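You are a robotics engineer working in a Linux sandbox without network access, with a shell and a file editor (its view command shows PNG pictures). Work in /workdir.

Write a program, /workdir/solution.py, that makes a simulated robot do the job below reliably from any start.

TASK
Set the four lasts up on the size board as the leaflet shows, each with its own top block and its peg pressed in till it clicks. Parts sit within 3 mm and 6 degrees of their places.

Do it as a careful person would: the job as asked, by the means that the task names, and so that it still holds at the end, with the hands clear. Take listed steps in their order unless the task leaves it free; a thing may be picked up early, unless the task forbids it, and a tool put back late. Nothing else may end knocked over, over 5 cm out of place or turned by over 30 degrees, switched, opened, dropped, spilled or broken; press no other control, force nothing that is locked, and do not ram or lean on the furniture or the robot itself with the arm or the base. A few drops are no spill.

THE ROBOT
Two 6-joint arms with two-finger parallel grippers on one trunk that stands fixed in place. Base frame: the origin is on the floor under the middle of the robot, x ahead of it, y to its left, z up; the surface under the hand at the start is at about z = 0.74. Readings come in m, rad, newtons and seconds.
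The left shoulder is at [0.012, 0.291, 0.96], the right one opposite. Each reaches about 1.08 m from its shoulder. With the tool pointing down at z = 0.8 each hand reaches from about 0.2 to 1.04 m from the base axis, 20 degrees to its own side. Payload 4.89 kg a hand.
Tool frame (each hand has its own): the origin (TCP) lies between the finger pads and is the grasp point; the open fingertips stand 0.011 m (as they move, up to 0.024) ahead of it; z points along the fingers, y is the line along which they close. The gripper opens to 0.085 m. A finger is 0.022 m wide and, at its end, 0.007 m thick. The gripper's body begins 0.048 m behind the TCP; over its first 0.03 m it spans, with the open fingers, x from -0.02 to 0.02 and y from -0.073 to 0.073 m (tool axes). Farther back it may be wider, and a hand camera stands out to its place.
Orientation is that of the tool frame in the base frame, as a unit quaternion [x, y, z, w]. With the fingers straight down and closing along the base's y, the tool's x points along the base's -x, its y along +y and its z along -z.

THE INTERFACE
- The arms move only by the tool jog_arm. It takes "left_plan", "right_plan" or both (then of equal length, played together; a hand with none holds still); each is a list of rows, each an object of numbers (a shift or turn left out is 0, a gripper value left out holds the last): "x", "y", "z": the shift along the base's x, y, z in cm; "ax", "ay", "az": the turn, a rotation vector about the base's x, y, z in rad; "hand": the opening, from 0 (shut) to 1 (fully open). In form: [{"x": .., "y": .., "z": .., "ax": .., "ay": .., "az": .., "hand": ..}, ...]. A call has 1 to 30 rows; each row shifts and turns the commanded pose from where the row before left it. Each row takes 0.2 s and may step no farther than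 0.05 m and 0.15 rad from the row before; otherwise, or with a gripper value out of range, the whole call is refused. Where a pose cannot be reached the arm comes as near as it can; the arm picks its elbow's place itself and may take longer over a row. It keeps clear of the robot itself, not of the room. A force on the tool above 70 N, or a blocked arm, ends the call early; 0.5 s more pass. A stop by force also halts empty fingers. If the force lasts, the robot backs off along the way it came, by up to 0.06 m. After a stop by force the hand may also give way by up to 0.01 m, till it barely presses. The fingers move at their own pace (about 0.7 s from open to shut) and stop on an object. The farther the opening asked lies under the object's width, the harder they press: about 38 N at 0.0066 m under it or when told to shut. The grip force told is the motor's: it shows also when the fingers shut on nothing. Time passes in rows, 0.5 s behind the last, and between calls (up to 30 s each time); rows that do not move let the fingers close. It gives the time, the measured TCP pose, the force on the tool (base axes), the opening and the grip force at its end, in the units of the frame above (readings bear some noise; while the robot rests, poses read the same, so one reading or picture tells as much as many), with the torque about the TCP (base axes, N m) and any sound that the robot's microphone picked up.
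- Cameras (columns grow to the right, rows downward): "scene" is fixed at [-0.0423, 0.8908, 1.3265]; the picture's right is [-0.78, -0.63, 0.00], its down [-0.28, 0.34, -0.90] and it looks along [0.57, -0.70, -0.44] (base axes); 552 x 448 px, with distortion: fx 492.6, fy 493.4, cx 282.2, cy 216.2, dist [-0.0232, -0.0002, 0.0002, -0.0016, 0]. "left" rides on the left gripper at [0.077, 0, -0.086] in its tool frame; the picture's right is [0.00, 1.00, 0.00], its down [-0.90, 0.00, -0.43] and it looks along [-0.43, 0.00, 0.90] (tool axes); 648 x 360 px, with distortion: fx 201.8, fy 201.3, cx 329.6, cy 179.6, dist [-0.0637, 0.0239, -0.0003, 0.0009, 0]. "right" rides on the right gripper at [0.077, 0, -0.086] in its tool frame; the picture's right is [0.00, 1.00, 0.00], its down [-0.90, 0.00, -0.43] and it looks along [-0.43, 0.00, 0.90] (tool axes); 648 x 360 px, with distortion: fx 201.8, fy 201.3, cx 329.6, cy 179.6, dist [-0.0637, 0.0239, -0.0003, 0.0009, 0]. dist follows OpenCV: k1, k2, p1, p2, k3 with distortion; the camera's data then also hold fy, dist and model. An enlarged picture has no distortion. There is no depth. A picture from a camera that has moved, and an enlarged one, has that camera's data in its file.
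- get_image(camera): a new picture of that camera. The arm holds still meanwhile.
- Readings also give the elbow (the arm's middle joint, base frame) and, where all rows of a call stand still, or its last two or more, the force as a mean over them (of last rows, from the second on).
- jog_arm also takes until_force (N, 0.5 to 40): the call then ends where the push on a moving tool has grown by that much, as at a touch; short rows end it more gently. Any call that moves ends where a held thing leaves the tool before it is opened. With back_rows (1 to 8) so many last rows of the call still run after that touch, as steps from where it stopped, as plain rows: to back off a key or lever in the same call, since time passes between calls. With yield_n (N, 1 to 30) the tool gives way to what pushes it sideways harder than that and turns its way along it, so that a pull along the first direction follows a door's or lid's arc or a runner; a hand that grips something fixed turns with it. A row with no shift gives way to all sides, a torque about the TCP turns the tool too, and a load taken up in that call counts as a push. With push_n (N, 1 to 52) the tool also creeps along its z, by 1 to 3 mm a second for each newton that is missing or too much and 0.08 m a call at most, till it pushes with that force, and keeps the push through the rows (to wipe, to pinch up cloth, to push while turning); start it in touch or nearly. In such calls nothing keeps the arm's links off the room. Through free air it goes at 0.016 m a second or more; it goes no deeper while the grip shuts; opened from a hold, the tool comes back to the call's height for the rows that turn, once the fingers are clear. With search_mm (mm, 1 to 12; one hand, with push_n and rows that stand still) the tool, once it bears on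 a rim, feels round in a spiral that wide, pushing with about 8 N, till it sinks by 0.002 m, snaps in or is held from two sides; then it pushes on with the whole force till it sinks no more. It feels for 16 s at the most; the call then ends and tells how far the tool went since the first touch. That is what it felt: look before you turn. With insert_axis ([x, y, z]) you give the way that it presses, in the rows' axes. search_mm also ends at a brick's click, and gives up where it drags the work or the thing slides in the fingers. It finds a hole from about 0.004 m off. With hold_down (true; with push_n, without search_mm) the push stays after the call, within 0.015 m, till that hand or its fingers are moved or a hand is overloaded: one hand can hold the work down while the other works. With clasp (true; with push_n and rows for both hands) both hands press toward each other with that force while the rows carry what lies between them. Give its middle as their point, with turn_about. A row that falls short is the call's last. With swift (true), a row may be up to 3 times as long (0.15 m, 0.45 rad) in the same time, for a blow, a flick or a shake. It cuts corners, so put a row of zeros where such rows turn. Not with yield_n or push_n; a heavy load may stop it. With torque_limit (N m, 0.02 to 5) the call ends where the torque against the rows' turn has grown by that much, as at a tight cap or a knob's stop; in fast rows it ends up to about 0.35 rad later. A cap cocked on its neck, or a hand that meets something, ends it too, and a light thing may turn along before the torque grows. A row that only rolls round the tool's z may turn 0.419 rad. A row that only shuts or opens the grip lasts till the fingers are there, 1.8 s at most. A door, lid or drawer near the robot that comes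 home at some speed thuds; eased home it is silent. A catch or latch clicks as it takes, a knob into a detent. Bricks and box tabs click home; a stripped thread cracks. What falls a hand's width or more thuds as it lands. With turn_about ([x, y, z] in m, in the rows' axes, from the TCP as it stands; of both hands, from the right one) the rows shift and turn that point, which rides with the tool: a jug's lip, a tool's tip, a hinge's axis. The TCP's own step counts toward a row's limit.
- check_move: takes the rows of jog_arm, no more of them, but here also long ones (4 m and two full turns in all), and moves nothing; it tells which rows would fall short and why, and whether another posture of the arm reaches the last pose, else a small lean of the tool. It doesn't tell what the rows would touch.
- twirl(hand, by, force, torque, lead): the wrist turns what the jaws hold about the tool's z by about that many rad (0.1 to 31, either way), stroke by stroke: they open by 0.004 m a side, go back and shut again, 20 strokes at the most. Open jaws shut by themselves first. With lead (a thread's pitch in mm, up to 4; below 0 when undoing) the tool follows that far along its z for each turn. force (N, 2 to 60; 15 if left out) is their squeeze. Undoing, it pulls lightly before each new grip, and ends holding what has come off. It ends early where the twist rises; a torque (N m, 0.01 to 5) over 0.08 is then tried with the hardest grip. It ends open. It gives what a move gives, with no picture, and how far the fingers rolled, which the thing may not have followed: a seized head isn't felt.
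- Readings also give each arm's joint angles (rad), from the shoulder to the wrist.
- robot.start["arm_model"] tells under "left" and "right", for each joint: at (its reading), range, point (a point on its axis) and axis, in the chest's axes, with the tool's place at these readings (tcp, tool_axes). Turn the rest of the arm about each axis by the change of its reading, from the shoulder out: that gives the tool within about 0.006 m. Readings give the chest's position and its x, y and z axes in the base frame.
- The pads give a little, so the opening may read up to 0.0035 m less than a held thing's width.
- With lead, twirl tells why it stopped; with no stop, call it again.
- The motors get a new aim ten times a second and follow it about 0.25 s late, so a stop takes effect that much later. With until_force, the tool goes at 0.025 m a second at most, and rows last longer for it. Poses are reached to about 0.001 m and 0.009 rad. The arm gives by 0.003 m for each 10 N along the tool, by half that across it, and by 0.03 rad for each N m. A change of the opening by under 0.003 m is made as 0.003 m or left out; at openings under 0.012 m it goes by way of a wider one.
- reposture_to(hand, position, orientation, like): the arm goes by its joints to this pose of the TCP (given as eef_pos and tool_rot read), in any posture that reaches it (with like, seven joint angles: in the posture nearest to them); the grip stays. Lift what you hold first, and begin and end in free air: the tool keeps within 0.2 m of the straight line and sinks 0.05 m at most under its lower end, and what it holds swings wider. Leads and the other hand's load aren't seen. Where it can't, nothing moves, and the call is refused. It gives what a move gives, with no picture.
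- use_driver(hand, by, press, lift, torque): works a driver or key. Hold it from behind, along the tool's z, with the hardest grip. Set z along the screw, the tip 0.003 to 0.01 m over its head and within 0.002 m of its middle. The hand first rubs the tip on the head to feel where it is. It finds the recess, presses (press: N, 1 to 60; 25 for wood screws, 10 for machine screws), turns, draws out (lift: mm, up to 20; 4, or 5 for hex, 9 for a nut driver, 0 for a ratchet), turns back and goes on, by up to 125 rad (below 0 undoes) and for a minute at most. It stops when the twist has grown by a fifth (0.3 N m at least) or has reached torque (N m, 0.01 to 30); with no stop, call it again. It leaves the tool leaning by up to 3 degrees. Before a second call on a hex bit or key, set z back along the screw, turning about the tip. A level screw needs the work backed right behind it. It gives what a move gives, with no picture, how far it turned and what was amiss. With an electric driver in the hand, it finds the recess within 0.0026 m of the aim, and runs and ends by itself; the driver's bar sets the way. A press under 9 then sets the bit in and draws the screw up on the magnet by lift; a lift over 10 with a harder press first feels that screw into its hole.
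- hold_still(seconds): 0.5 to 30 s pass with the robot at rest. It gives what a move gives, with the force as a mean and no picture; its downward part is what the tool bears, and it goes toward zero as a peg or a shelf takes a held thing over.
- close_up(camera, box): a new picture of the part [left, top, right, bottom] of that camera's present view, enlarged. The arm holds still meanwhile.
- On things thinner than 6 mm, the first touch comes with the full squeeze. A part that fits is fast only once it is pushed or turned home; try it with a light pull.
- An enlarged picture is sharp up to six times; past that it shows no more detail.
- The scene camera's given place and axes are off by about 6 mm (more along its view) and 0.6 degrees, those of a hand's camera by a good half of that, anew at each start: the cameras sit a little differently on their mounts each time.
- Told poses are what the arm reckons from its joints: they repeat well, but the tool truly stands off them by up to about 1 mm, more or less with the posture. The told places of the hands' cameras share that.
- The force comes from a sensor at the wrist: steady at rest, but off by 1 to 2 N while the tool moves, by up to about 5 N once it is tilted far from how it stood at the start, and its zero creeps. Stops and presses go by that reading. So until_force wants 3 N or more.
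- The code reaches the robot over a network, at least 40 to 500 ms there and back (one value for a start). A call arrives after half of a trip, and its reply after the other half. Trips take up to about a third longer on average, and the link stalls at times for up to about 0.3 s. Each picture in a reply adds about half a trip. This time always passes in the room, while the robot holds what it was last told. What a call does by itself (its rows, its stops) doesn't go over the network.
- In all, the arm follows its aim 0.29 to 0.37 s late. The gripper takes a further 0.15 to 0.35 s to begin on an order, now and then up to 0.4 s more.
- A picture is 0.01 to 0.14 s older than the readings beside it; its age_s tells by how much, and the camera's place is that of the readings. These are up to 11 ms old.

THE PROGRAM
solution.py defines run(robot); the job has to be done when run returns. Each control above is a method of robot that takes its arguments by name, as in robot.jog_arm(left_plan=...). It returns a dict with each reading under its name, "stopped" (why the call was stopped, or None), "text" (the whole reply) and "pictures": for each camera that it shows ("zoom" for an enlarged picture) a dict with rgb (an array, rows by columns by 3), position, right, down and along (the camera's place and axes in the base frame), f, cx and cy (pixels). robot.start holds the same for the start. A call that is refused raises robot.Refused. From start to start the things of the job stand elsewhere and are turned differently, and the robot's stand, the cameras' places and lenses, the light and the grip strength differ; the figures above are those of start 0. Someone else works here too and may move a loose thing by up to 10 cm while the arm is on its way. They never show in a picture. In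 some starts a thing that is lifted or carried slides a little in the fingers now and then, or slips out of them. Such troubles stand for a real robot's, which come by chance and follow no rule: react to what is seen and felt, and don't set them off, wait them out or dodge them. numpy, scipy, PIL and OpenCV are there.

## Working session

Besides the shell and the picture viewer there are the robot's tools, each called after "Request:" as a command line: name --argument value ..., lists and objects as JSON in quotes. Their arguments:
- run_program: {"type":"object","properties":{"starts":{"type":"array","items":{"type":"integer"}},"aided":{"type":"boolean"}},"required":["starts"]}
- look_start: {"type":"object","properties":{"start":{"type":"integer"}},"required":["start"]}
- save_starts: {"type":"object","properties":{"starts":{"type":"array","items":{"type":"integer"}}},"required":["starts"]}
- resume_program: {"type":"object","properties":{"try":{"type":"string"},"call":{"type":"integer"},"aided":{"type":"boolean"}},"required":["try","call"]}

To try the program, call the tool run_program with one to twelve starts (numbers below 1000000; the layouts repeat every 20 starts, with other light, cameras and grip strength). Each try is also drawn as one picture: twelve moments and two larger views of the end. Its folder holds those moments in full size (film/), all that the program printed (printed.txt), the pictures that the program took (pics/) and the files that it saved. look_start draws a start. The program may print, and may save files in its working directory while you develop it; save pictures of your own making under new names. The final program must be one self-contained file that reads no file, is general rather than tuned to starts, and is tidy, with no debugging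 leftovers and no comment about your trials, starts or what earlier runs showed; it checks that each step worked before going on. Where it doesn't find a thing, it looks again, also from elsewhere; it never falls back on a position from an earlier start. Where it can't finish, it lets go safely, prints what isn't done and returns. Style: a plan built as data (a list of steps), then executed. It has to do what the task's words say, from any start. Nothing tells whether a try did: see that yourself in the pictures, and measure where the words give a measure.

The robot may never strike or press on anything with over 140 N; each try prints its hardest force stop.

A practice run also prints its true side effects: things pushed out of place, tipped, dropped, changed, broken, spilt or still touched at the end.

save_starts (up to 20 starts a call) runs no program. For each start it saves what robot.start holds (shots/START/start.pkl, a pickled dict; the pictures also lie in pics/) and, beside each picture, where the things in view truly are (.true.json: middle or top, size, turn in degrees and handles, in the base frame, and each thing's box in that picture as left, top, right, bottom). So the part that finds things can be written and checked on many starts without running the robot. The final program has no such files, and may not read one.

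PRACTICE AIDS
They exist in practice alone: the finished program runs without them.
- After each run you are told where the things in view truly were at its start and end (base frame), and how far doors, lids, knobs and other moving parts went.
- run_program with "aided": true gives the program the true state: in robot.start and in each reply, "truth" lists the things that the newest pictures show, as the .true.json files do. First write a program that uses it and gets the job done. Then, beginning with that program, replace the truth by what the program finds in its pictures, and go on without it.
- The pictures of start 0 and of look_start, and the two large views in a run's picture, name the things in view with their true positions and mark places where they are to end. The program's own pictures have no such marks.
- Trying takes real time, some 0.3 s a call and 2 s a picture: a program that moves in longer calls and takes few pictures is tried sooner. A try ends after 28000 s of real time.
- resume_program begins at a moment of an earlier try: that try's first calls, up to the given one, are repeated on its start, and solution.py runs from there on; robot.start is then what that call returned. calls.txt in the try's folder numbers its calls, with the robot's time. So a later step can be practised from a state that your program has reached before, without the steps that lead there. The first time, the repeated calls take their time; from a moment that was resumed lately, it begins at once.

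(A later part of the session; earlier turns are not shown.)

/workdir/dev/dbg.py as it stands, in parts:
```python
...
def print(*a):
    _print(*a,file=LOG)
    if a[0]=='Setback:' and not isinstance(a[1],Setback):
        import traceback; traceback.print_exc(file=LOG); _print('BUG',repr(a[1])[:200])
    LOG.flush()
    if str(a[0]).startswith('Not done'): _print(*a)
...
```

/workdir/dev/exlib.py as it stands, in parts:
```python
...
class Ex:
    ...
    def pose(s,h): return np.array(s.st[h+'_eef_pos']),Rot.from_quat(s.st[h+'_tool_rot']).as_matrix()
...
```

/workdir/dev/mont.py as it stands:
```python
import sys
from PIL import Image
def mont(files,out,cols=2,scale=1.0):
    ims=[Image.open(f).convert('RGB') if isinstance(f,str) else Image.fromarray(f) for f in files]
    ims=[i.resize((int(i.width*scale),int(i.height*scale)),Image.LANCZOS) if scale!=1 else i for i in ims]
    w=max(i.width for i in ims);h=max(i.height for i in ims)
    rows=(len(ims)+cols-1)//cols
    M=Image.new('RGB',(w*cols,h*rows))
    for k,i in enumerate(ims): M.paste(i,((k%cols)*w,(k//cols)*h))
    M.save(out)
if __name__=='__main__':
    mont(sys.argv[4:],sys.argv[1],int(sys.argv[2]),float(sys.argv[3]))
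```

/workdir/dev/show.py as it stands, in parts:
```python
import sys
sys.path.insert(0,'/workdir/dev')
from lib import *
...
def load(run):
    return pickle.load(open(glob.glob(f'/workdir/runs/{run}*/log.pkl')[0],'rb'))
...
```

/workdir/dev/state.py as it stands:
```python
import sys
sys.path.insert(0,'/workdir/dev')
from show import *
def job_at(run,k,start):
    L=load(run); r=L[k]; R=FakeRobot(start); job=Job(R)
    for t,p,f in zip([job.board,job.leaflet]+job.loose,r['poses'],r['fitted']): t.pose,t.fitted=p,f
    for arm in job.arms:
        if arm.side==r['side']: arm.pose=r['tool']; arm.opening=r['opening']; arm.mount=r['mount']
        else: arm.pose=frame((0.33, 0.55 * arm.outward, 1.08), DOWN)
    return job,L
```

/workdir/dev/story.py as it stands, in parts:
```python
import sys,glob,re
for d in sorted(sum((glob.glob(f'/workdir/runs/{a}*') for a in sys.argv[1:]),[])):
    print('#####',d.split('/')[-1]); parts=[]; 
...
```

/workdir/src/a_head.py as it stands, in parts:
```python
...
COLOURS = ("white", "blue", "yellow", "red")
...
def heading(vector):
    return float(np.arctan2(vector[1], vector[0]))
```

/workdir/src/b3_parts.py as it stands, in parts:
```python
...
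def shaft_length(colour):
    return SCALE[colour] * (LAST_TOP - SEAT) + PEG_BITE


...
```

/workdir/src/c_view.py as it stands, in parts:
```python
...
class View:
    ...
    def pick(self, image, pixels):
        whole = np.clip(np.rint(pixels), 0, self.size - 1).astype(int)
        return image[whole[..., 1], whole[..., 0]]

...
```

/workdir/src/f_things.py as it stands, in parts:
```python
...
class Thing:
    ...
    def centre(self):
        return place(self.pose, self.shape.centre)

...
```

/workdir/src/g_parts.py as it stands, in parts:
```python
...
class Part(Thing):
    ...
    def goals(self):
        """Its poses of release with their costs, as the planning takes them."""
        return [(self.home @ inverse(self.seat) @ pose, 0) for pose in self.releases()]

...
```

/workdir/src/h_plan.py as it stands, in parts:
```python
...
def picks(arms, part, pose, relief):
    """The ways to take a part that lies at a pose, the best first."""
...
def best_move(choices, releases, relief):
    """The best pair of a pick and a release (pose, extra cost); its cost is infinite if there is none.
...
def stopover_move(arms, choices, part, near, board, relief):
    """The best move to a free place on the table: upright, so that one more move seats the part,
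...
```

Request:
run_program --starts '[90,91,92,93,94,95,96,97,98,99]' --aided true

```text
start 90: the program ran to its end; ended at 798 s after 415 calls; force stops 0; side effects: none; picture: runs/026_start90/film.png
truly, at the start (base frame, m): red-toed last middle [0.714, -0.201, 0.77], turned 33.0 degrees; red-striped top block middle [0.702, 0.359, 0.758], turned -82.0 degrees; yellow-toed last middle [0.949, 0.45, 0.773], turned -39.0 degrees; yellow-striped top block middle [0.999, -0.156, 0.759], turned 87.0 degrees; blue-toed last middle [0.871, -0.251, 0.775], turned -87.0 degrees; blue-striped top block middle [0.786, 0.43, 0.761], turned 128.0 degrees; white-toed last middle [0.501, 0.348, 0.778], turned 146.0 degrees; white-striped top block middle [0.662, -0.379, 0.762], turned -159.0 degrees; locking peg middle [0.619, 0.621, 0.746], turned -169.0 degrees; locking peg middle [0.664, -0.1, 0.746], turned -132.0 degrees; locking peg middle [0.739, -0.343, 0.778], turned -90.0 degrees; locking peg middle [0.795, 0.523, 0.78], turned -90.0 degrees
truly, at the end (base frame, m): red-toed last middle [0.725, 0.222, 0.78], turned 0.0 degrees; red-striped top block middle [0.719, 0.223, 0.792], turned 0.0 degrees; yellow-toed last middle [0.731, 0.137, 0.783], turned 0.0 degrees; yellow-striped top block middle [0.725, 0.139, 0.796], turned 0.0 degrees; blue-toed last middle [0.738, 0.049, 0.785], turned 0.0 degrees; blue-striped top block middle [0.733, 0.05, 0.8], turned -1.0 degrees; white-toed last middle [0.744, -0.041, 0.788], turned 0.0 degrees; white-striped top block middle [0.737, -0.04, 0.803], turned 0.0 degrees; locking peg middle [0.706, 0.224, 0.795], turned -162.0 degrees; locking peg middle [0.711, 0.139, 0.798], turned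 -78.0 degrees; locking peg middle [0.716, 0.051, 0.802], turned -137.0 degrees; locking peg middle [0.72, -0.039, 0.806], turned 140.0 degrees

start 91: the program ran to its end; ended at 1037 s after 497 calls; force stops 0; side effects: none; picture: runs/026_start91/film.png
truly, at the start (base frame, m): red-toed last middle [0.464, -0.225, 0.77], turned -146.0 degrees; red-striped top block middle [0.891, 0.429, 0.758], turned -9.0 degrees; yellow-toed last middle [0.607, 0.332, 0.773], turned 162.0 degrees; yellow-striped top block middle [0.606, -0.378, 0.759], turned 121.0 degrees; blue-toed last middle [0.876, -0.216, 0.775], turned -32.0 degrees; blue-striped top block middle [0.885, 0.513, 0.761], turned -39.0 degrees; white-toed last middle [0.684, 0.445, 0.778], turned -1.0 degrees; white-striped top block middle [0.862, -0.359, 0.762], turned 19.0 degrees; locking peg middle [0.74, 0.618, 0.746], turned 31.0 degrees; locking peg middle [0.582, -0.261, 0.746], turned -177.0 degrees; locking peg middle [0.689, -0.343, 0.778], turned -90.0 degrees; locking peg middle [0.745, 0.523, 0.78], turned -90.0 degrees; last leaflet middle [0.926, 0.106, 0.873], turned -91.0 degrees
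truly, at the end (base frame, m): red-toed last middle [0.674, 0.221, 0.78], turned 0.0 degrees; red-striped top block middle [0.669, 0.222, 0.792], turned 0.0 degrees; yellow-toed last middle [0.683, 0.136, 0.783], turned 1.0 degrees; yellow-striped top block middle [0.677, 0.137, 0.796], turned 1.0 degrees; blue-toed last middle [0.689, 0.049, 0.785], turned 0.0 degrees; blue-striped top block middle [0.682, 0.051, 0.8], turned 0.0 degrees; white-toed last middle [0.695, -0.042, 0.788], turned 0.0 degrees; white-striped top block middle [0.688, -0.04, 0.803], turned 0.0 degrees; locking peg middle [0.655, 0.223, 0.795], turned 175.0 degrees; locking peg middle [0.663, 0.138, 0.799], turned -121.0 degrees; locking peg middle [0.667, 0.051, 0.802], turned -150.0 degrees; locking peg middle [0.672, -0.04, 0.806], turned 133.0 degrees

start 92: the program ran to its end; ended at 1019 s after 459 calls; force stops 0; side effects: none; picture: runs/026_start92/film.png
truly, at the start (base frame, m): red-toed last middle [0.448, -0.351, 0.77], turned -84.0 degrees; red-striped top block middle [0.628, 0.398, 0.758], turned -96.0 degrees; yellow-toed last middle [0.588, 0.275, 0.773], turned 1.0 degrees; yellow-striped top block middle [0.642, -0.194, 0.759], turned -153.0 degrees; blue-toed last middle [0.488, -0.2, 0.775], turned 173.0 degrees; blue-striped top block middle [0.891, 0.299, 0.761], turned 1.0 degrees; white-toed last middle [0.383, 0.394, 0.778], turned 122.0 degrees; white-striped top block middle [0.825, -0.345, 0.762], turned -44.0 degrees; locking peg middle [0.61, 0.512, 0.746], turned -104.0 degrees; locking peg middle [0.75, -0.438, 0.746], turned -80.0 degrees; locking peg middle [0.589, -0.393, 0.778], turned -90.0 degrees; locking peg middle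 [0.645, 0.473, 0.78], turned -90.0 degrees; last leaflet middle [0.844, 0.038, 0.873], turned -92.0 degrees
truly, at the end (base frame, m): red-toed last middle [0.575, 0.172, 0.78], turned -1.0 degrees; red-striped top block middle [0.57, 0.173, 0.792], turned -1.0 degrees; yellow-toed last middle [0.581, 0.087, 0.783], turned 0.0 degrees; yellow-striped top block middle [0.575, 0.088, 0.796], turned 0.0 degrees; blue-toed last middle [0.588, -0.001, 0.785], turned 0.0 degrees; blue-striped top block middle [0.581, 0.001, 0.8], turned 0.0 degrees; white-toed last middle [0.594, -0.092, 0.788], turned 0.0 degrees; white-striped top block middle [0.587, -0.091, 0.803], turned 0.0 degrees; locking peg middle [0.556, 0.174, 0.796], turned 175.0 degrees; locking peg middle [0.561, 0.089, 0.799], turned -99.0 degrees; locking peg middle [0.566, 0.001, 0.802], turned 140.0 degrees; locking peg middle [0.571, -0.09, 0.806], turned -88.0 degrees

start 93: the program ran to its end; ended at 930 s after 424 calls; force stops 0; side effects: none; picture: runs/026_start93/film.png
truly, at the start (base frame, m): red-toed last middle [0.47, -0.31, 0.77], turned 26.0 degrees; red-striped top block middle [0.828, 0.588, 0.758], turned -169.0 degrees; yellow-toed last middle [0.686, 0.328, 0.773], turned -2.0 degrees; yellow-striped top block middle [0.952, -0.239, 0.759], turned 62.0 degrees; blue-toed last middle [0.667, -0.162, 0.775], turned -16.0 degrees; blue-striped top block middle [0.826, 0.039, 0.761], turned -80.0 degrees; white-toed last middle [0.587, 0.445, 0.778], turned -8.0 degrees; white-striped top block middle [0.82, -0.196, 0.762], turned -115.0 degrees; locking peg middle [0.816, 0.511, 0.746], turned 110.0 degrees; locking peg middle [0.815, -0.281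, 0.746], turned 158.0 degrees; locking peg middle [0.689, -0.343, 0.778], turned -90.0 degrees; locking peg middle [0.745, 0.523, 0.78], turned -90.0 degrees
truly, at the end (base frame, m): red-toed last middle [0.675, 0.222, 0.781], turned 0.0 degrees; red-striped top block middle [0.67, 0.222, 0.794], turned 0.0 degrees; yellow-toed last middle [0.681, 0.137, 0.783], turned 0.0 degrees; yellow-striped top block middle [0.675, 0.137, 0.796], turned 0.0 degrees; blue-toed last middle [0.688, 0.049, 0.785], turned -1.0 degrees; blue-striped top block middle [0.681, 0.05, 0.8], turned 0.0 degrees; white-toed last middle [0.694, -0.041, 0.788], turned 0.0 degrees; white-striped top block middle [0.688, -0.04, 0.803], turned 1.0 degrees; locking peg middle [0.656, 0.224, 0.797], turned -160.0 degrees; locking peg middle [0.661, 0.139, 0.799], turned -127.0 degrees; locking peg middle [0.666, 0.051, 0.802], turned 163.0 degrees; locking peg middle [0.67, -0.039, 0.806], turned 180.0 degrees

start 94: the program ran to its end; ended at 933 s after 464 calls; force stops 0; side effects: none; picture: runs/026_start94/film.png
truly, at the start (base frame, m): red-toed last middle [0.531, -0.367, 0.77], turned 3.0 degrees; red-striped top block middle [0.711, 0.532, 0.758], turned 113.0 degrees; yellow-toed last middle [0.583, 0.227, 0.773], turned 17.0 degrees; yellow-striped top block middle [0.497, -0.503, 0.759], turned 141.0 degrees; blue-toed last middle [0.507, -0.265, 0.775], turned 171.0 degrees; blue-striped top block middle [0.824, 0.408, 0.761], turned -41.0 degrees; white-toed last middle [0.542, 0.35, 0.778], turned -5.0 degrees; white-striped top block middle [0.835, -0.269, 0.762], turned -30.0 degrees; locking peg middle [0.552, 0.442, 0.746], turned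 -2.0 degrees; locking peg middle [0.793, -0.49, 0.746], turned 27.0 degrees; locking peg middle [0.589, -0.443, 0.778], turned -90.0 degrees; locking peg middle [0.645, 0.423, 0.78], turned -90.0 degrees; last leaflet middle [0.851, 0.007, 0.873], turned -82.0 degrees
truly, at the end (base frame, m): red-toed last middle [0.575, 0.121, 0.78], turned 0.0 degrees; red-striped top block middle [0.569, 0.122, 0.792], turned 1.0 degrees; yellow-toed last middle [0.581, 0.037, 0.783], turned 0.0 degrees; yellow-striped top block middle [0.575, 0.038, 0.796], turned 0.0 degrees; blue-toed last middle [0.588, -0.051, 0.785], turned 0.0 degrees; blue-striped top block middle [0.582, -0.05, 0.8], turned 1.0 degrees; white-toed last middle [0.595, -0.141, 0.788], turned 0.0 degrees; white-striped top block middle [0.588, -0.14, 0.803], turned 0.0 degrees; locking peg middle [0.556, 0.123, 0.795], turned -162.0 degrees; locking peg middle [0.561, 0.039, 0.798], turned -75.0 degrees; locking peg middle [0.566, -0.049, 0.802], turned 4.0 degrees; locking peg middle [0.571, -0.14, 0.806], turned 133.0 degrees

start 95: the program ran to its end; ended at 742 s after 360 calls; force stops 0; side effects: none; picture: runs/026_start95/film.png
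truly, at the start (base frame, m): red-toed last middle [0.559, -0.325, 0.77], turned -10.0 degrees; red-striped top block middle [0.666, 0.27, 0.758], turned 137.0 degrees; yellow-toed last middle [0.748, 0.566, 0.773], turned 15.0 degrees; yellow-striped top block middle [0.749, -0.33, 0.759], turned 12.0 degrees; blue-toed last middle [0.736, -0.2, 0.775], turned 7.0 degrees; blue-striped top block middle [0.768, 0.293, 0.761], turned -177.0 degrees; white-toed last middle [0.512, 0.308, 0.778], turned -153.0 degrees; white-striped top block middle [0.807, -0.485, 0.762], turned -154.0 degrees; locking peg middle [0.849, 0.301, 0.746], turned -25.0 degrees; locking peg middle [0.602, -0.48, 0.746], turned -143.0 degrees; locking peg middle [0.689, -0.393, 0.778], turned -90.0 degrees; locking peg middle [0.745, 0.473, 0.78], turned -90.0 degrees
truly, at the end (base frame, m): red-toed last middle [0.674, 0.172, 0.781], turned 1.0 degrees; red-striped top block middle [0.669, 0.173, 0.794], turned 1.0 degrees; yellow-toed last middle [0.681, 0.086, 0.783], turned 0.0 degrees; yellow-striped top block middle [0.676, 0.087, 0.796], turned 1.0 degrees; blue-toed last middle [0.687, -0.001, 0.785], turned 1.0 degrees; blue-striped top block middle [0.681, 0.0, 0.8], turned 1.0 degrees; white-toed last middle [0.694, -0.091, 0.788], turned 0.0 degrees; white-striped top block middle [0.687, -0.09, 0.803], turned 0.0 degrees; locking peg middle [0.655, 0.174, 0.797], turned -161.0 degrees; locking peg middle [0.661, 0.088, 0.799], turned -100.0 degrees; locking peg middle [0.665, 0.001, 0.802], turned 58.0 degrees; locking peg middle [0.67, -0.089, 0.806], turned 162.0 degrees

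start 96: the program ran to its end; ended at 836 s after 392 calls; force stops 0; side effects: none; picture: runs/026_start96/film.png
truly, at the start (base frame, m): red-toed last middle [0.59, -0.535, 0.77], turned -144.0 degrees; red-striped top block middle [0.89, 0.342, 0.758], turned 128.0 degrees; yellow-toed last middle [0.585, 0.234, 0.773], turned 2.0 degrees; yellow-striped top block middle [0.909, -0.393, 0.759], turned -57.0 degrees; blue-toed last middle [0.407, -0.238, 0.775], turned -164.0 degrees; blue-striped top block middle [0.795, 0.434, 0.761], turned 8.0 degrees; white-toed last middle [0.646, 0.339, 0.778], turned -7.0 degrees; white-striped top block middle [0.846, -0.306, 0.762], turned 4.0 degrees; locking peg middle [0.76, 0.199, 0.746], turned -94.0 degrees; locking peg middle [0.653, -0.385, 0.746], turned -78.0 degrees; locking peg middle [0.639, -0.443, 0.778], turned -90.0 degrees; locking peg middle [0.695, 0.423, 0.78], turned -90.0 degrees; last leaflet middle [0.922, -0.003, 0.873], turned -92.0 degrees
truly, at the end (base frame, m): red-toed last middle [0.625, 0.122, 0.78], turned 0.0 degrees; red-striped top block middle [0.619, 0.122, 0.792], turned 1.0 degrees; yellow-toed last middle [0.631, 0.037, 0.783], turned 0.0 degrees; yellow-striped top block middle [0.625, 0.038, 0.796], turned 1.0 degrees; blue-toed last middle [0.639, -0.051, 0.785], turned 0.0 degrees; blue-striped top block middle [0.633, -0.05, 0.8], turned 1.0 degrees; white-toed last middle [0.644, -0.141, 0.788], turned 0.0 degrees; white-striped top block middle [0.637, -0.14, 0.803], turned 1.0 degrees; locking peg middle [0.606, 0.124, 0.795], turned 131.0 degrees; locking peg middle [0.611, 0.039, 0.798], turned 162.0 degrees; locking peg middle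 [0.617, -0.049, 0.802], turned -153.0 degrees; locking peg middle [0.62, -0.139, 0.806], turned 178.0 degrees

start 97: the program ran to its end; ended at 814 s after 365 calls; force stops 0; side effects: none; picture: runs/026_start97/film.png
truly, at the start (base frame, m): red-toed last middle [0.504, -0.352, 0.77], turned 2.0 degrees; red-striped top block middle [0.595, 0.269, 0.758], turned 162.0 degrees; yellow-toed last middle [0.453, 0.298, 0.773], turned -110.0 degrees; yellow-striped top block middle [0.663, -0.346, 0.759], turned -161.0 degrees; blue-toed last middle [0.534, -0.252, 0.775], turned -178.0 degrees; blue-striped top block middle [0.844, 0.267, 0.761], turned -93.0 degrees; white-toed last middle [0.816, 0.399, 0.778], turned 1.0 degrees; white-striped top block middle [0.772, -0.339, 0.762], turned 108.0 degrees; locking peg middle [0.699, 0.269, 0.746], turned -105.0 degrees; locking peg middle [0.707, -0.454, 0.746], turned -33.0 degrees; locking peg middle [0.589, -0.443, 0.778], turned -90.0 degrees; locking peg middle [0.645, 0.423, 0.78], turned -90.0 degrees; last leaflet middle [0.853, -0.01, 0.873], turned -96.0 degrees
truly, at the end (base frame, m): red-toed last middle [0.574, 0.122, 0.78], turned 0.0 degrees; red-striped top block middle [0.569, 0.123, 0.792], turned 0.0 degrees; yellow-toed last middle [0.581, 0.036, 0.783], turned 0.0 degrees; yellow-striped top block middle [0.575, 0.038, 0.796], turned 0.0 degrees; blue-toed last middle [0.588, -0.052, 0.785], turned 0.0 degrees; blue-striped top block middle [0.582, -0.051, 0.8], turned 0.0 degrees; white-toed last middle [0.595, -0.142, 0.788], turned 0.0 degrees; white-striped top block middle [0.588, -0.141, 0.803], turned 0.0 degrees; locking peg middle [0.556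, 0.124, 0.795], turned 175.0 degrees; locking peg middle [0.561, 0.038, 0.799], turned -76.0 degrees; locking peg middle [0.566, -0.05, 0.802], turned 150.0 degrees; locking peg middle [0.572, -0.14, 0.806], turned 104.0 degrees

start 98: the program ran to its end; ended at 798 s after 374 calls; force stops 0; side effects: none; picture: runs/026_start98/film.png
truly, at the start (base frame, m): red-toed last middle [0.485, -0.201, 0.77], turned -3.0 degrees; red-striped top block middle [0.728, 0.202, 0.758], turned 109.0 degrees; yellow-toed last middle [0.523, 0.289, 0.773], turned 175.0 degrees; yellow-striped top block middle [0.7, -0.257, 0.759], turned 125.0 degrees; blue-toed last middle [0.578, -0.492, 0.775], turned -156.0 degrees; blue-striped top block middle [0.692, 0.292, 0.761], turned -109.0 degrees; white-toed last middle [0.468, 0.465, 0.778], turned 120.0 degrees; white-striped top block middle [0.837, -0.282, 0.762], turned -54.0 degrees; locking peg middle [0.819, 0.425, 0.746], turned -134.0 degrees; locking peg middle [0.46, -0.354, 0.746], turned -152.0 degrees; locking peg middle [0.589, -0.393, 0.778], turned -90.0 degrees; locking peg middle [0.645, 0.473, 0.78], turned -90.0 degrees; last leaflet middle [0.875, 0.056, 0.873], turned -89.0 degrees
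truly, at the end (base frame, m): red-toed last middle [0.575, 0.172, 0.78], turned 0.0 degrees; red-striped top block middle [0.569, 0.174, 0.792], turned 0.0 degrees; yellow-toed last middle [0.581, 0.086, 0.783], turned 0.0 degrees; yellow-striped top block middle [0.575, 0.087, 0.796], turned 1.0 degrees; blue-toed last middle [0.587, -0.002, 0.785], turned 0.0 degrees; blue-striped top block middle [0.582, -0.001, 0.8], turned -1.0 degrees; white-toed last middle [0.594, -0.092, 0.788], turned 0.0 degrees; white-striped top block middle [0.587, -0.091, 0.803], turned 0.0 degrees; locking peg middle [0.556, 0.174, 0.795], turned 175.0 degrees; locking peg middle [0.561, 0.088, 0.799], turned -98.0 degrees; locking peg middle [0.565, 0.0, 0.802], turned 11.0 degrees; locking peg middle [0.571, -0.09, 0.806], turned 121.0 degrees

start 99: the program ran to its end; ended at 1246 s after 491 calls; force stops 0; side effects: none; picture: runs/026_start99/film.png
truly, at the start (base frame, m): red-toed last middle [0.82, -0.554, 0.77], turned -41.0 degrees; red-striped top block middle [0.735, 0.302, 0.758], turned 125.0 degrees; yellow-toed last middle [0.702, 0.194, 0.773], turned 8.0 degrees; yellow-striped top block middle [0.742, -0.4, 0.759], turned 115.0 degrees; blue-toed last middle [0.677, -0.288, 0.775], turned -18.0 degrees; blue-striped top block middle [0.516, 0.243, 0.761], turned 175.0 degrees; white-toed last middle [0.649, 0.465, 0.778], turned -19.0 degrees; white-striped top block middle [0.9, -0.329, 0.762], turned -57.0 degrees; locking peg middle [0.827, 0.241, 0.746], turned 3.0 degrees; locking peg middle [0.509, -0.377, 0.746], turned -40.0 degrees; locking peg middle [0.639, -0.493, 0.778], turned -90.0 degrees; locking peg middle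 [0.695, 0.373, 0.78], turned -90.0 degrees; last leaflet middle [0.926, -0.06, 0.873], turned -90.0 degrees
truly, at the end (base frame, m): red-toed last middle [0.626, 0.072, 0.78], turned 0.0 degrees; red-striped top block middle [0.621, 0.072, 0.792], turned 1.0 degrees; yellow-toed last middle [0.632, -0.014, 0.783], turned 0.0 degrees; yellow-striped top block middle [0.625, -0.012, 0.796], turned 0.0 degrees; blue-toed last middle [0.638, -0.101, 0.785], turned 1.0 degrees; blue-striped top block middle [0.631, -0.1, 0.8], turned 1.0 degrees; white-toed last middle [0.645, -0.191, 0.788], turned 0.0 degrees; white-striped top block middle [0.638, -0.19, 0.803], turned 0.0 degrees; locking peg middle [0.607, 0.073, 0.795], turned 176.0 degrees; locking peg middle [0.611, -0.011, 0.798], turned 161.0 degrees; locking peg middle [0.616, -0.099, 0.802], turned 136.0 degrees; locking peg middle [0.621, -0.189, 0.806], turned 147.0 degrees
```

```bash
cd /workdir && python3 dev/story.py 026 | cut -c1-330; cat > dev/tilts.py <<'E'
import sys
sys.path.insert(0,'/workdir/dev')
from show import *
for d in sorted(sum((glob.glob(f'/workdir/runs/{a}*') for a in sys.argv[1:]),[])):
    try: L=load(d.split('/')[-1])
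    except Exception: continue
    prev={}
    for k,r in enumerate(L):
        for t in r['truth'] or []:
            if 'toed' not in t['name']: continue
            c=t['name'].split('-')[0]; f=r['fitted'][2+COLOURS.index(c)]
            if f and prev.get(c,(0,))[0]!=t['tilt'] and max(t['tilt'],prev.get(c,(0,))[0])>=1: print(d[-11:],k,c,'tilt',t['tilt'],t['centre'],'was',prev.get(c),'load',r['load'],[x[:2] for x in r['fits']][:1])
            if f: prev[c]=(t['tilt'],k,t['centre'])
E
python3 dev/tilts.py 025 026 | cut -c1-200
```

```text
##### 026_start90
white last: [l c0.0 t0 t w58 @36] !the white last is not where it was #18(0.51 0.28 0.762 up 0 0 1) #20(0.51 0.28 0.762 up 0 0 1) [l c0.9 t0 t w58 @51]
white block: [r c0.0 t0 t w38 @141] miss15 slid#46(0.9 0 -0.6 -0.2 -6.4 -0.2)
yellow block: [r c6.9 t31 t w33 @187] slid#55(0.2 0.9 0.6 5.4 -0.1 2.3) down16 #56(0.86 -0.21 0.755 up 0 0 1) #58(0.86 -0.21 0.755 up 0 0 1) [r c0.6 t0 t w33 @212]
yellow peg: [r c9.5 t16 h w15 @317] down15 #82(0.66 -0.21 0.748 up -1 0.1 0.1) #84(0.66 -0.21 0.748 up -1 0.1 0.1) [r c0.7 t40 h w16 @340]
##### 026_start91
blue last: [r c0.1 t0 t w54 @59] slid#24(4.2 0.2 1 -0.6 1.7 -1)
red last: [l c1.1 t0 h w46 @107] SLIP #34(0.45 -0.15 0.757 up 0 0 1) #36(0.45 -0.15 0.757 up 0 0 1) [l c1.9 t0 h w46 @133] SLIP #40(0.56 0.22 0.772 up 0.2 0 1) #42(0.56 0.22 0.772 up 0.2 0 1) [l c3.6 t12 h w22 @158]
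yellow block: [r c0.0 t0 t w33 @217] SLIP #61(0.61 -0.38 0.755 up 0 0 1) #63(0.61 -0.38 0.755 up 0 0 1) [r c1.4 t14 t w33 @235] SLIP #67(0.52 -0.28 0.755 up 0 0 1) #69(0.52 -0.28 0.755 up 0 0 1) [r c2.0 t0 t w33 @256] miss18 miss7 !the yellow block has shifted too far in the fingers down15 #78(0.47 0.04 0.755 up 0 0 1) #80(0.47 
red block: [l c0.5 t0 h w30 @315] SLIP #89(0.81 0.36 0.753 up 0 0 1) #91(0.81 0.36 0.753 up 0 0 1) [l c1.4 t0 h w30 @338]
##### 026_start92
yellow last: [l c1.7 t0 h w50 @83] SLIP unseated#29(yellow last 0.85 -1 4 1.6 1.9 1.2 -5.6) #29(0.57 0.09 0.771 up 0 0.1 1) unseated#31(yellow last 0.85 -0.9 4 1.4 2 1.1 -5.7) #31(0.57 0.09 0.771 up 0 0 1) [r c1.7 t2 t w50 @106]
red last: [r c0.0 t0 t w46 @129] SLIP #41(0.44 -0.29 0.757 up 0 0 1) #43(0.44 -0.29 0.757 up 0 0 1) [r c0.9 t0 t w46 @148]
white block: [r c0.5 t0 h w38 @170] slid#52(-2.5 0 3.9 0.1 4.3 -0.3)
blue block: [l c2.2 t14 h w57 @189] down20 #57(0.52 0.34 0.756 up 0 0 1) #59(0.52 0.34 0.756 up 0 0 1) [l c0.0 t0 t w35 @214] slid#63(4.3 -0.2 7.3 -1.4 -1 1.3)
white peg: [l c0.0 t0 t w16 @272] SLIP #78(0.44 0.08 0.749 up -0.8 -0.6 0.1) #80(0.44 0.08 0.748 up -1 0.1 0.1) [r c9.4 t15 t w15 @295] down15 #85(0.37 -0.01 0.748 up -1 0.1 0.1) #87(0.37 -0.01 0.748 up -1 0.1 0.1) [r c0.9 t39 h w16 @320]
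##### 026_start93
blue last: [r c0.3 t0 t w54 @58] slid#24(7 0.5 2.9 -0.5 3.8 1.2)
blue block: [l c3.4 t0 h w57 @146] down22 #44(0.62 -0.21 0.756 up 0 0 1) #46(0.62 -0.21 0.756 up 0 0 1) [r c0.0 t0 t w35 @173]
yellow block: [r c1.3 t14 t w33 @192] down15 #55(0.71 -0.21 0.755 up 0 0 1) #57(0.72 -0.21 0.755 up 0 0 1) [r c0.6 t0 t w33 @216] slid#61(2.6 0.5 4.9 0.3 -1.4 -2)
red block: [l c0.0 t0 t w30 @237] down17 #66(0.81 0.39 0.753 up 0 0 1) #68(0.81 0.39 0.753 up 0 0 1) [l c1.7 t0 h w30 @262]
##### 026_start94
white last: [l c0.7 t0 h w58 @36] SLIP #19(0.44 -0.15 0.772 up 0.1 0 1) #21(0.44 -0.15 0.772 up 0.1 0 1) [r c1.2 t7 h w58 @62]
blue last: [r c0.4 t14 t w54 @83] !the blue last is not where it was #29(0.42 -0.25 0.76 up 0 0 1) #31(0.42 -0.25 0.76 up 0 0 1) [r c1.3 t15 t w54 @97]
white block: [r c2.2 t14 h w61 @164] down15 #50(0.71 -0.31 0.757 up 0 0 1) #52(0.71 -0.31 0.757 up 0 0 1) [r c0.5 t0 h w38 @187]
blue block: [l c0.0 t0 t w35 @205] SLIP #61(0.70 0.30 0.756 up 0 0 1) #63(0.70 0.31 0.756 up 0 0 1) [l c0.9 t0 t w35 @227] slid#67(3 -0.4 4.6 -1.7 2.1 1.4)
yellow block: [r c0.6 t0 t w33 @246] SLIP #72(0.40 -0.20 0.755 up 0 0 1) #74(0.40 -0.20 0.755 up 0 0 1) [r c1.5 t0 t w33 @269]
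red block: [l c1.7 t0 h w30 @287] SLIP #83(0.72 0.53 0.753 up 0 0 1) #85(0.72 0.53 0.753 up 0 0 1) [l c2.6 t0 h w30 @308]
##### 026_start95
yellow block: [r c2.1 t0 h w33 @166] !the fingers missed the yellow block #48(0.83 -0.33 0.755 up 0 0 1) #50(0.83 -0.33 0.755 up 0 0 1) [r c2.0 t0 h w33 @184]
##### 026_start96
blue block: [l c0.5 t0 h w35 @145] miss5
yellow block: [r c1.5 t0 t w33 @164] SLIP #49(0.46 -0.36 0.755 up 0 0 1) #51(0.46 -0.36 0.755 up 0 0 1) [r c2.1 t0 t w33 @187]
red peg: [l c2.0 t39 h w16 @323] SLIP #80(0.55 0.22 0.748 up -1 -0.1 0.1) #82(0.55 0.22 0.748 up -1 -0.1 0.1) [l c2.0 t39 h w16 @346]
##### 026_start97
yellow last: [l c0.0 t0 t w50 @83] SLIP #28(0.46 0.31 0.759 up 0 0 1) #30(0.46 0.31 0.759 up 0 0 1) [l c0.9 t0 t w50 @103]
yellow block: [r c0.6 t0 t w33 @184] slid#54(2.1 0.5 3.9 0.4 -1.5 -1.8) slid#55(1.6 0 3.4 -0.3 -1.4 -0.2)
##### 026_start98
red block: [l c3.0 t0 h w48 @196] down15 #60(0.72 0.34 0.753 up 0 0 1) #62(0.72 0.34 0.753 up 0 0 1) [l c1.1 t0 h w30 @221]
##### 026_start99
white last: [l c0.0 t0 t w58 @36] down15 #19(0.47 0.44 0.762 up 0 0 1) #21(0.47 0.44 0.762 up 0 0 1) [l c0.0 t0 t w58 @62] down14 #25(0.47 0.44 0.762 up 0 0 1) #27(0.47 0.44 0.762 up 0 0 1) [l c0.0 t0 t w58 @85] down15 #31(0.47 0.44 0.762 up 0 0 1) #33(0.47 0.44 0.762 up 0 0 1) [l c0.0 t0 t w58 @108] down14 #37(0.47 0.44 0.762 u
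yellow block: [r c0.0 t0 t w33 @258] SLIP #73(0.68 -0.39 0.755 up 0 0 1) #75(0.68 -0.39 0.755 up 0 0 1) [r c0.9 t0 t w33 @279]
red block: [l c1.7 t0 h w30 @299] SLIP #84(0.65 0.15 0.753 up 0 0 1) #86(0.65 0.15 0.753 up 0 0 1) [l c4.1 t14 h w30 @328]
025_start86 148 red tilt 2 [0.625, 0.122, 0.781] was (0, 147, [0.626, 0.122, 0.78]) load None [('seated', 'red peg')]
025_start88 138 red tilt 2 [0.674, 0.122, 0.781] was (0, 137, [0.675, 0.122, 0.78]) load None [('seated', 'red peg')]
025_start89 93 red tilt 2 [0.725, 0.171, 0.781] was (0, 92, [0.725, 0.171, 0.78]) load None [('seated', 'red peg')]
026_start93 94 red tilt 2 [0.675, 0.222, 0.781] was (0, 93, [0.676, 0.222, 0.78]) load None [('seated', 'red peg')]
026_start95 81 red tilt 2 [0.674, 0.172, 0.781] was (0, 80, [0.675, 0.172, 0.78]) load None [('seated', 'red peg')]
```

```bash
cd /workdir && for d in runs/025_* runs/026_*; do echo -n "${d#runs/} "; tac $d/dbg.txt | awk '/^== red peg/{print; exit} /take_aim|put_in|seated red peg/{print}' | tac | grep -vE "seated red peg.* -[0-9]\.[0-9] [-0-9.]+ [-0-9.]+ 0$XX" | sed -E 's/== red peg //; s/cost [0-9.]+ //; s/ w 16.*//; s/ +#[0-9]+ take_aim block [0-9.]+ [0-9.]+//; s/ 0 0 -?[0-9.]+$//; s/ +feel put_in//; s/ +#[0-9]+ seated red peg (True|NO) base [0-9.]+ own [0-9.]+/ S/' | head -5 | tr '\n' '|' | cut -c1-170; echo; done; python3 dev/story.py 026_start99 | head -2 | cut -c1-900; python3 dev/show.py 026_start95 79 80 81 85 plain
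```

```text
025_start80 left tilt 30 cam h| 1.3 0.2 0| 0.9 0.2 0| True left 8.8 [-1.8 -0.5 -1.8]| S 1.2 0.3 6 0 0.3 0|

025_start81 left tilt 39 cam h| 1.3 0.5 0| 1.4 0.6 0| True left 2.1 [-0.6  1.  -3.2]| S 1.5 0.3 6.1 0 0.3 0|

025_start82 left tilt 39 cam h| 1 0.5 0| 1.2 0.6 0| True left 9.1 [ 0.8  0.7 -0.3]| S 0.9 0.3 0.9 0.3 0.2 0|

025_start83 left tilt 39 cam h| 0.8 0.6 0| 0.8 0.6 0| True left 1.5 [ 1.4 -1.8 -1.5]| S 1 1 6.1 0.1 0.2 0|

025_start84 left tilt 39 cam h| 0.9 0.5 0| 1.3 0.5 0| True left 1.7 [ 4.1  1.2 -4. ]| S 0.9 0.6 6 0.3 0.1 0|

025_start85   #25 take_aim board 0.97 0.50 0.7 -0.2 0|  #26 take_aim board 0.88 0.41 1.2 -0.6 0| True left 2.6 [ 0.5  0.4 -2.3]|  #37 take_aim board 0.90 0.43 0.8 0 0|  #38 take_aim 

025_start86 left tilt 40 cam h| 0.8 0.3 0| 1.3 0.2 0| True left 7.1 [-1.4 -1.9 -3.4]| S 1.2 0.5 5.2 -0.1 0.3 0|

025_start87 left tilt 29 cam t| -0.6 -0.1 0| -0.6 -0.2 0| True left 8.8 [-0.8 -4.4 -2. ]| S 1.5 0.4 -4 -0.1 0.3 0|

025_start88 left tilt 39 cam h| 2.6 1.3 0| 2.6 1.3 0| True left 7.1 [-1.3 -2.7 -1.6]| S 1 1.5 4.3 0.3 0.1 0|

025_start89 left tilt 19 cam h| 1.9 0.1 0| 2.4 0.3 0| True left 8.0 [ 2.1  3.8 -4. ]| S 1.3 0.6 5.1 -0.2 0.5 0|

026_start90 left tilt 39 cam h| 0.6 0.1 0| 0.7 0 0.2| True left 8.6 [-0.5 -1.  -0.1]| S 1.1 0.3 4.9 0 0.1 0|

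026_start91 left tilt 29 cam h| 0.4 0.1 0.2| 0.4 -0.1 0.4| True left 7.5 [ 1.7  2.3 -1.7]| S -0.2 0.5 2.8 -0.3 -0.4 0|

026_start92 left tilt 49 cam h| 0.5 0 0| 0.6 0.2 0.2| True left 7.0 [ 1.5  0.2 -2.8]| S 0.8 0.6 8 -0.5 0 0|

026_start93 left tilt 29 cam h| 0.2 0.5 0.1| 0.2 0.4 0.3| True left 7.4 [ 1.6  0.  -3.6]| S 0.6 1 4|

026_start94 left tilt 39 cam h| 0.7 0 0.5| 0.6 0 0.4| True left 7.1 [-0.2 -0.6 -0.8]| S -0.4 0.6 1.5 -0.3 -0.2 0|

026_start95 left tilt 39 cam h| 0.6 0.1 0.3| 0.5 -0.1 0.3| True left 7.7 [ 1.2  0.5 -1.2]| S 0 0.4 2.3 0.1 -0.1 0|

026_start96 left tilt 39 cam h| 0.9 0.5 0.2| 0.7 0.5 0.2| True left 8.7 [1.1 1.2 0. ]| S 0.7 0.9 6.4 0.2 0 0|

026_start97 left tilt 39 cam h| 0.9 0.5 0.5| 0.7 0.6 0.6| True left 7.1 [-2.8 -1.4  0. ]| S 0.2 1.5 9.1 -0.5 -0.1 0|

026_start98 left tilt 39 cam h| 0.6 0.4 0.5| 0.6 0.3 0.6| True left 8.3 [0.9 2.  1.9]| S 0.4 0.2 -3 0.3 0.3 0|

026_start99 left tilt 30 cam h| 0.5 0.6 0.4| 0.5 0.3 0.4| True left 8.9 [ 1.5 -0.7  0.4]|

##### 026_start99
white last: [l c0.0 t0 t w58 @36] down15 #19(0.47 0.44 0.762 up 0 0 1) #21(0.47 0.44 0.762 up 0 0 1) [l c0.0 t0 t w58 @62] down14 #25(0.47 0.44 0.762 up 0 0 1) #27(0.47 0.44 0.762 up 0 0 1) [l c0.0 t0 t w58 @85] down15 #31(0.47 0.44 0.762 up 0 0 1) #33(0.47 0.44 0.762 up 0 0 1) [l c0.0 t0 t w58 @108] down14 #37(0.47 0.44 0.762 up 0 0 1) #39(0.47 0.44 0.762 up 0 0 1) [l c0.4 t14 t w58 @131]
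```

View /workdir/pics/a.png

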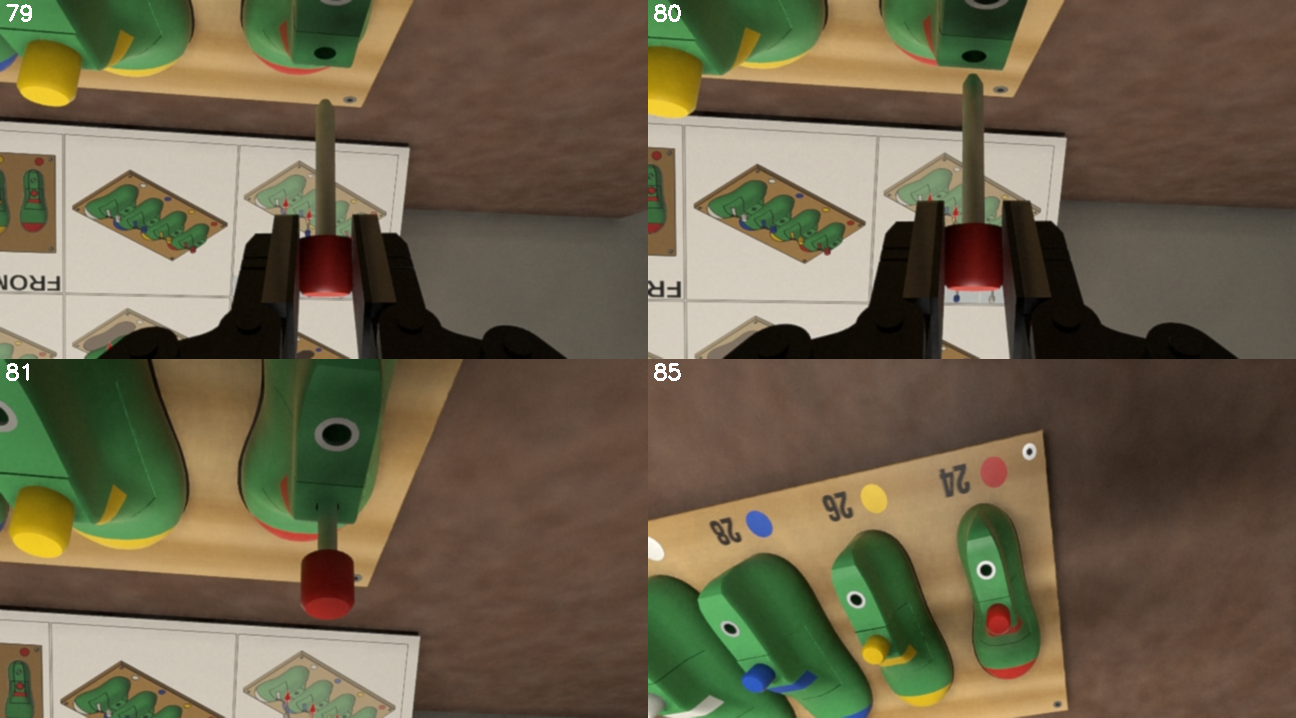

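```bash
cd /workdir && cat > dev/pegdepth.py <<'E'
import sys,glob,re
sys.path.insert(0,'/workdir/dev')
from lib import *
from collections import defaultdict
S=defaultdict(list); ENTRY=float(sys.argv[1])
for d in sorted(sum((glob.glob(f'/workdir/runs/{a}*') for a in sys.argv[2:]),[])):
    c=None
    for l in open(d+'/dbg.txt'):
        w=l.split()
        if l.startswith('=='): c=w[1] if w[2]=='peg' else None
        elif c and w[:2]==['feel','put_in']: put=(w[2],float(w[4])+2-5)
        elif c and w[:2]==['feel','press']:
            Lp=shaft_length(c)*1000; S[c].append('%s%.0f>%.0f'%('' if put[0]=='True' else '~',Lp-ENTRY+put[1],float(w[4])-5))
for c in S: print(c,'len %.0f'%(shaft_length(c)*1000),*S[c])
E
python3 dev/pegdepth.py 24 025 026; grep -A14 "feel press" runs/026_start95/dbg.txt | tail -16 | tr '\n' ';'; ls runs/026_start95; grep -n "" runs/026_start95/calls.txt | sed -n 338,346p | cut -c1-250
```

```text
white len 54 28>28 30>30 ~27>27 32>32 ~26>25 29>27 30>27 ~27>26 ~25>9 ~27>26 30>31 31>31 31>28 29>25 30>32 29>25 31>31 ~27>25 ~26>25 32>32
blue len 51 28>29 28>28 28>28 28>24 27>23 26>-5 26>-6 26>-5 26>-5 26>-5 26>-5 26>-5 26>-5 27>25 ~23>23 27>26 29>30 ~24>24 28>31 ~23>24 ~24>24 27>26 27>26 30>30 27>27 ~21>8 27>27
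yellow len 48 22>22 26>26 27>25 28>28 26>25 26>25 22>22 22>22 ~20>21 ~20>8 ~20>9 27>26 28>29 ~19>9 ~20>8 27>25 28>29 ~19>10 29>29
red len 45 27>26 20>20 27>28 19>19 19>20 25>25 27>27 25>23 26>24 26>26 25>24 25>23 25>24 25>24 25>23 26>26 25>20 26>26 27>27
  #81 seated red peg True base 0.61 own 0.93 0 0.4 2.3 0.1 -0.1 0;  feel press True left 27.6 [-0.2 -0.2  0.9];  push 870.5 11;  push 865.3 12;  push 859.4 12;  push 853.1 12;  SOUND heard: snap 'snap';  push 851.0 20;  #82 seated white last True base 0.93 own 0.83 -0.5 0.1 0.3 -0.6 0.3 0.6;  #82 seated white top block True base 0.84 own 0.90 -0.2 0.3 0 0 0 0;  #82 seated white peg True base 0.88 own 0.90 1 0.6 -3.3 -0.1 0.2 0;  #83 seated blue last True base 0.95 own 0.82 -0.7 0.4 -0.3 0.2 0.1 0.3;  #83 seated blue top block True base 0.83 own 0.86 0 -0.9 0 0 0 0.9;  #83 seated blue peg True base 0.84 own 0.78 1 0.6 -4.4 0.1 0.1 0;  #84 seated yellow last True base 0.95 own 0.87 -0.5 -0.4 0.1 0.1 0.2 -0.1;  #84 seated yellow top block True base 0.88 own 0.72 0.5 -1.1 0 0 0 0.5;calls.txt
dbg.txt
film
film.png
log.pkl
pics
printed.txt
solution.py
338:338 688.1 s jog_arm
339:339 689.8 s jog_arm
340:340 691.6 s jog_arm
341:341 693.3 s jog_arm
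342:342 695.1 s jog_arm
343:343 696.8 s jog_arm
344:344 698.6 s jog_arm
345:345 699.7 s jog_arm
346:346 705.2 s jog_arm
```

```bash
cd /workdir && cat > /tmp/t.py <<'E'
import sys
sys.path.insert(0,'/workdir/dev')
from state import *
for k in (17,23,29,41):
    job,L=job_at('026_start99',k,99); part=job.lasts[0]
    relief=job.relief(part); ch=picks(job.arms,part,part.pose,relief); d=best_move(ch,part.goals(),relief)
    s=stopover_move(job.arms,ch,part,part.centre,job.board,relief)
    print(k,part.pose[:3,3],np.degrees(heading(part.pose[:3,0])).round(1),'direct %.2f'%d.cost,d.pick and (d.pick.arm.side,round(d.pick.cost,2),d.pick.grip.width),'stop %.2f'%s.cost,s.release[:3,3],np.degrees(heading(s.release[:3,0])).round(1))
    second=best_move(picks(job.arms,part,s.release,relief),part.goals(),relief); print('   second',second.cost,second.pick.arm.side,second.pick.cost,second.pick.grip.width,second.pick.grip.held[0,0])
print(job.board.pose[:3,3],[(t.name,t.centre.round(2)) for t in job.loose if t.centre[1]<0])
E
python3 /tmp/t.py
```

```text
17 [0.6491 0.4637 0.74  ] -19.7 direct 5.16 ('left', np.float64(0.57), 0.058) stop 5.04 [0.4677 0.4521 0.74  ] 90.0
   second 5.043403805473405 left 0.44712041101795924 0.058 0.9659258262890682
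23 [0.4675 0.4517 0.74  ] 89.7 direct 5.04 ('left', np.float64(0.45), 0.058) stop 5.04 [0.4677 0.4521 0.74  ] 90.0
   second 5.043403805473405 left 0.44712041101795924 0.058 0.9659258262890682
29 [0.4682 0.4522 0.74  ] 89.7 direct 5.04 ('left', np.float64(0.45), 0.058) stop 5.04 [0.4677 0.4521 0.74  ] 90.0
   second 5.043403805473405 left 0.44712041101795924 0.058 0.9659258262890682
41 [0.468  0.4521 0.74  ] 90.1 direct 5.04 ('left', np.float64(0.45), 0.058) stop 5.04 [0.4677 0.4521 0.74  ] 90.0
   second 5.043403805473405 left 0.44712041101795924 0.058 0.9659258262890682
[ 0.515  -0.0598  0.74  ] [('blue last', array([ 0.67, -0.29,  0.76])), ('red last', array([ 0.81, -0.55,  0.76])), ('peg holder', array([ 0.67, -0.49,  0.76])), ('white top block', array([ 0.9 , -0.33,  0.76])), ('yellow top block', array([ 0.74, -0.4 ,  0.75])), ('blue peg', array([ 0.64, -0.49,  0.79])), ('yellow peg', array([ 0.5 , -0.38,  0.75]))]
```

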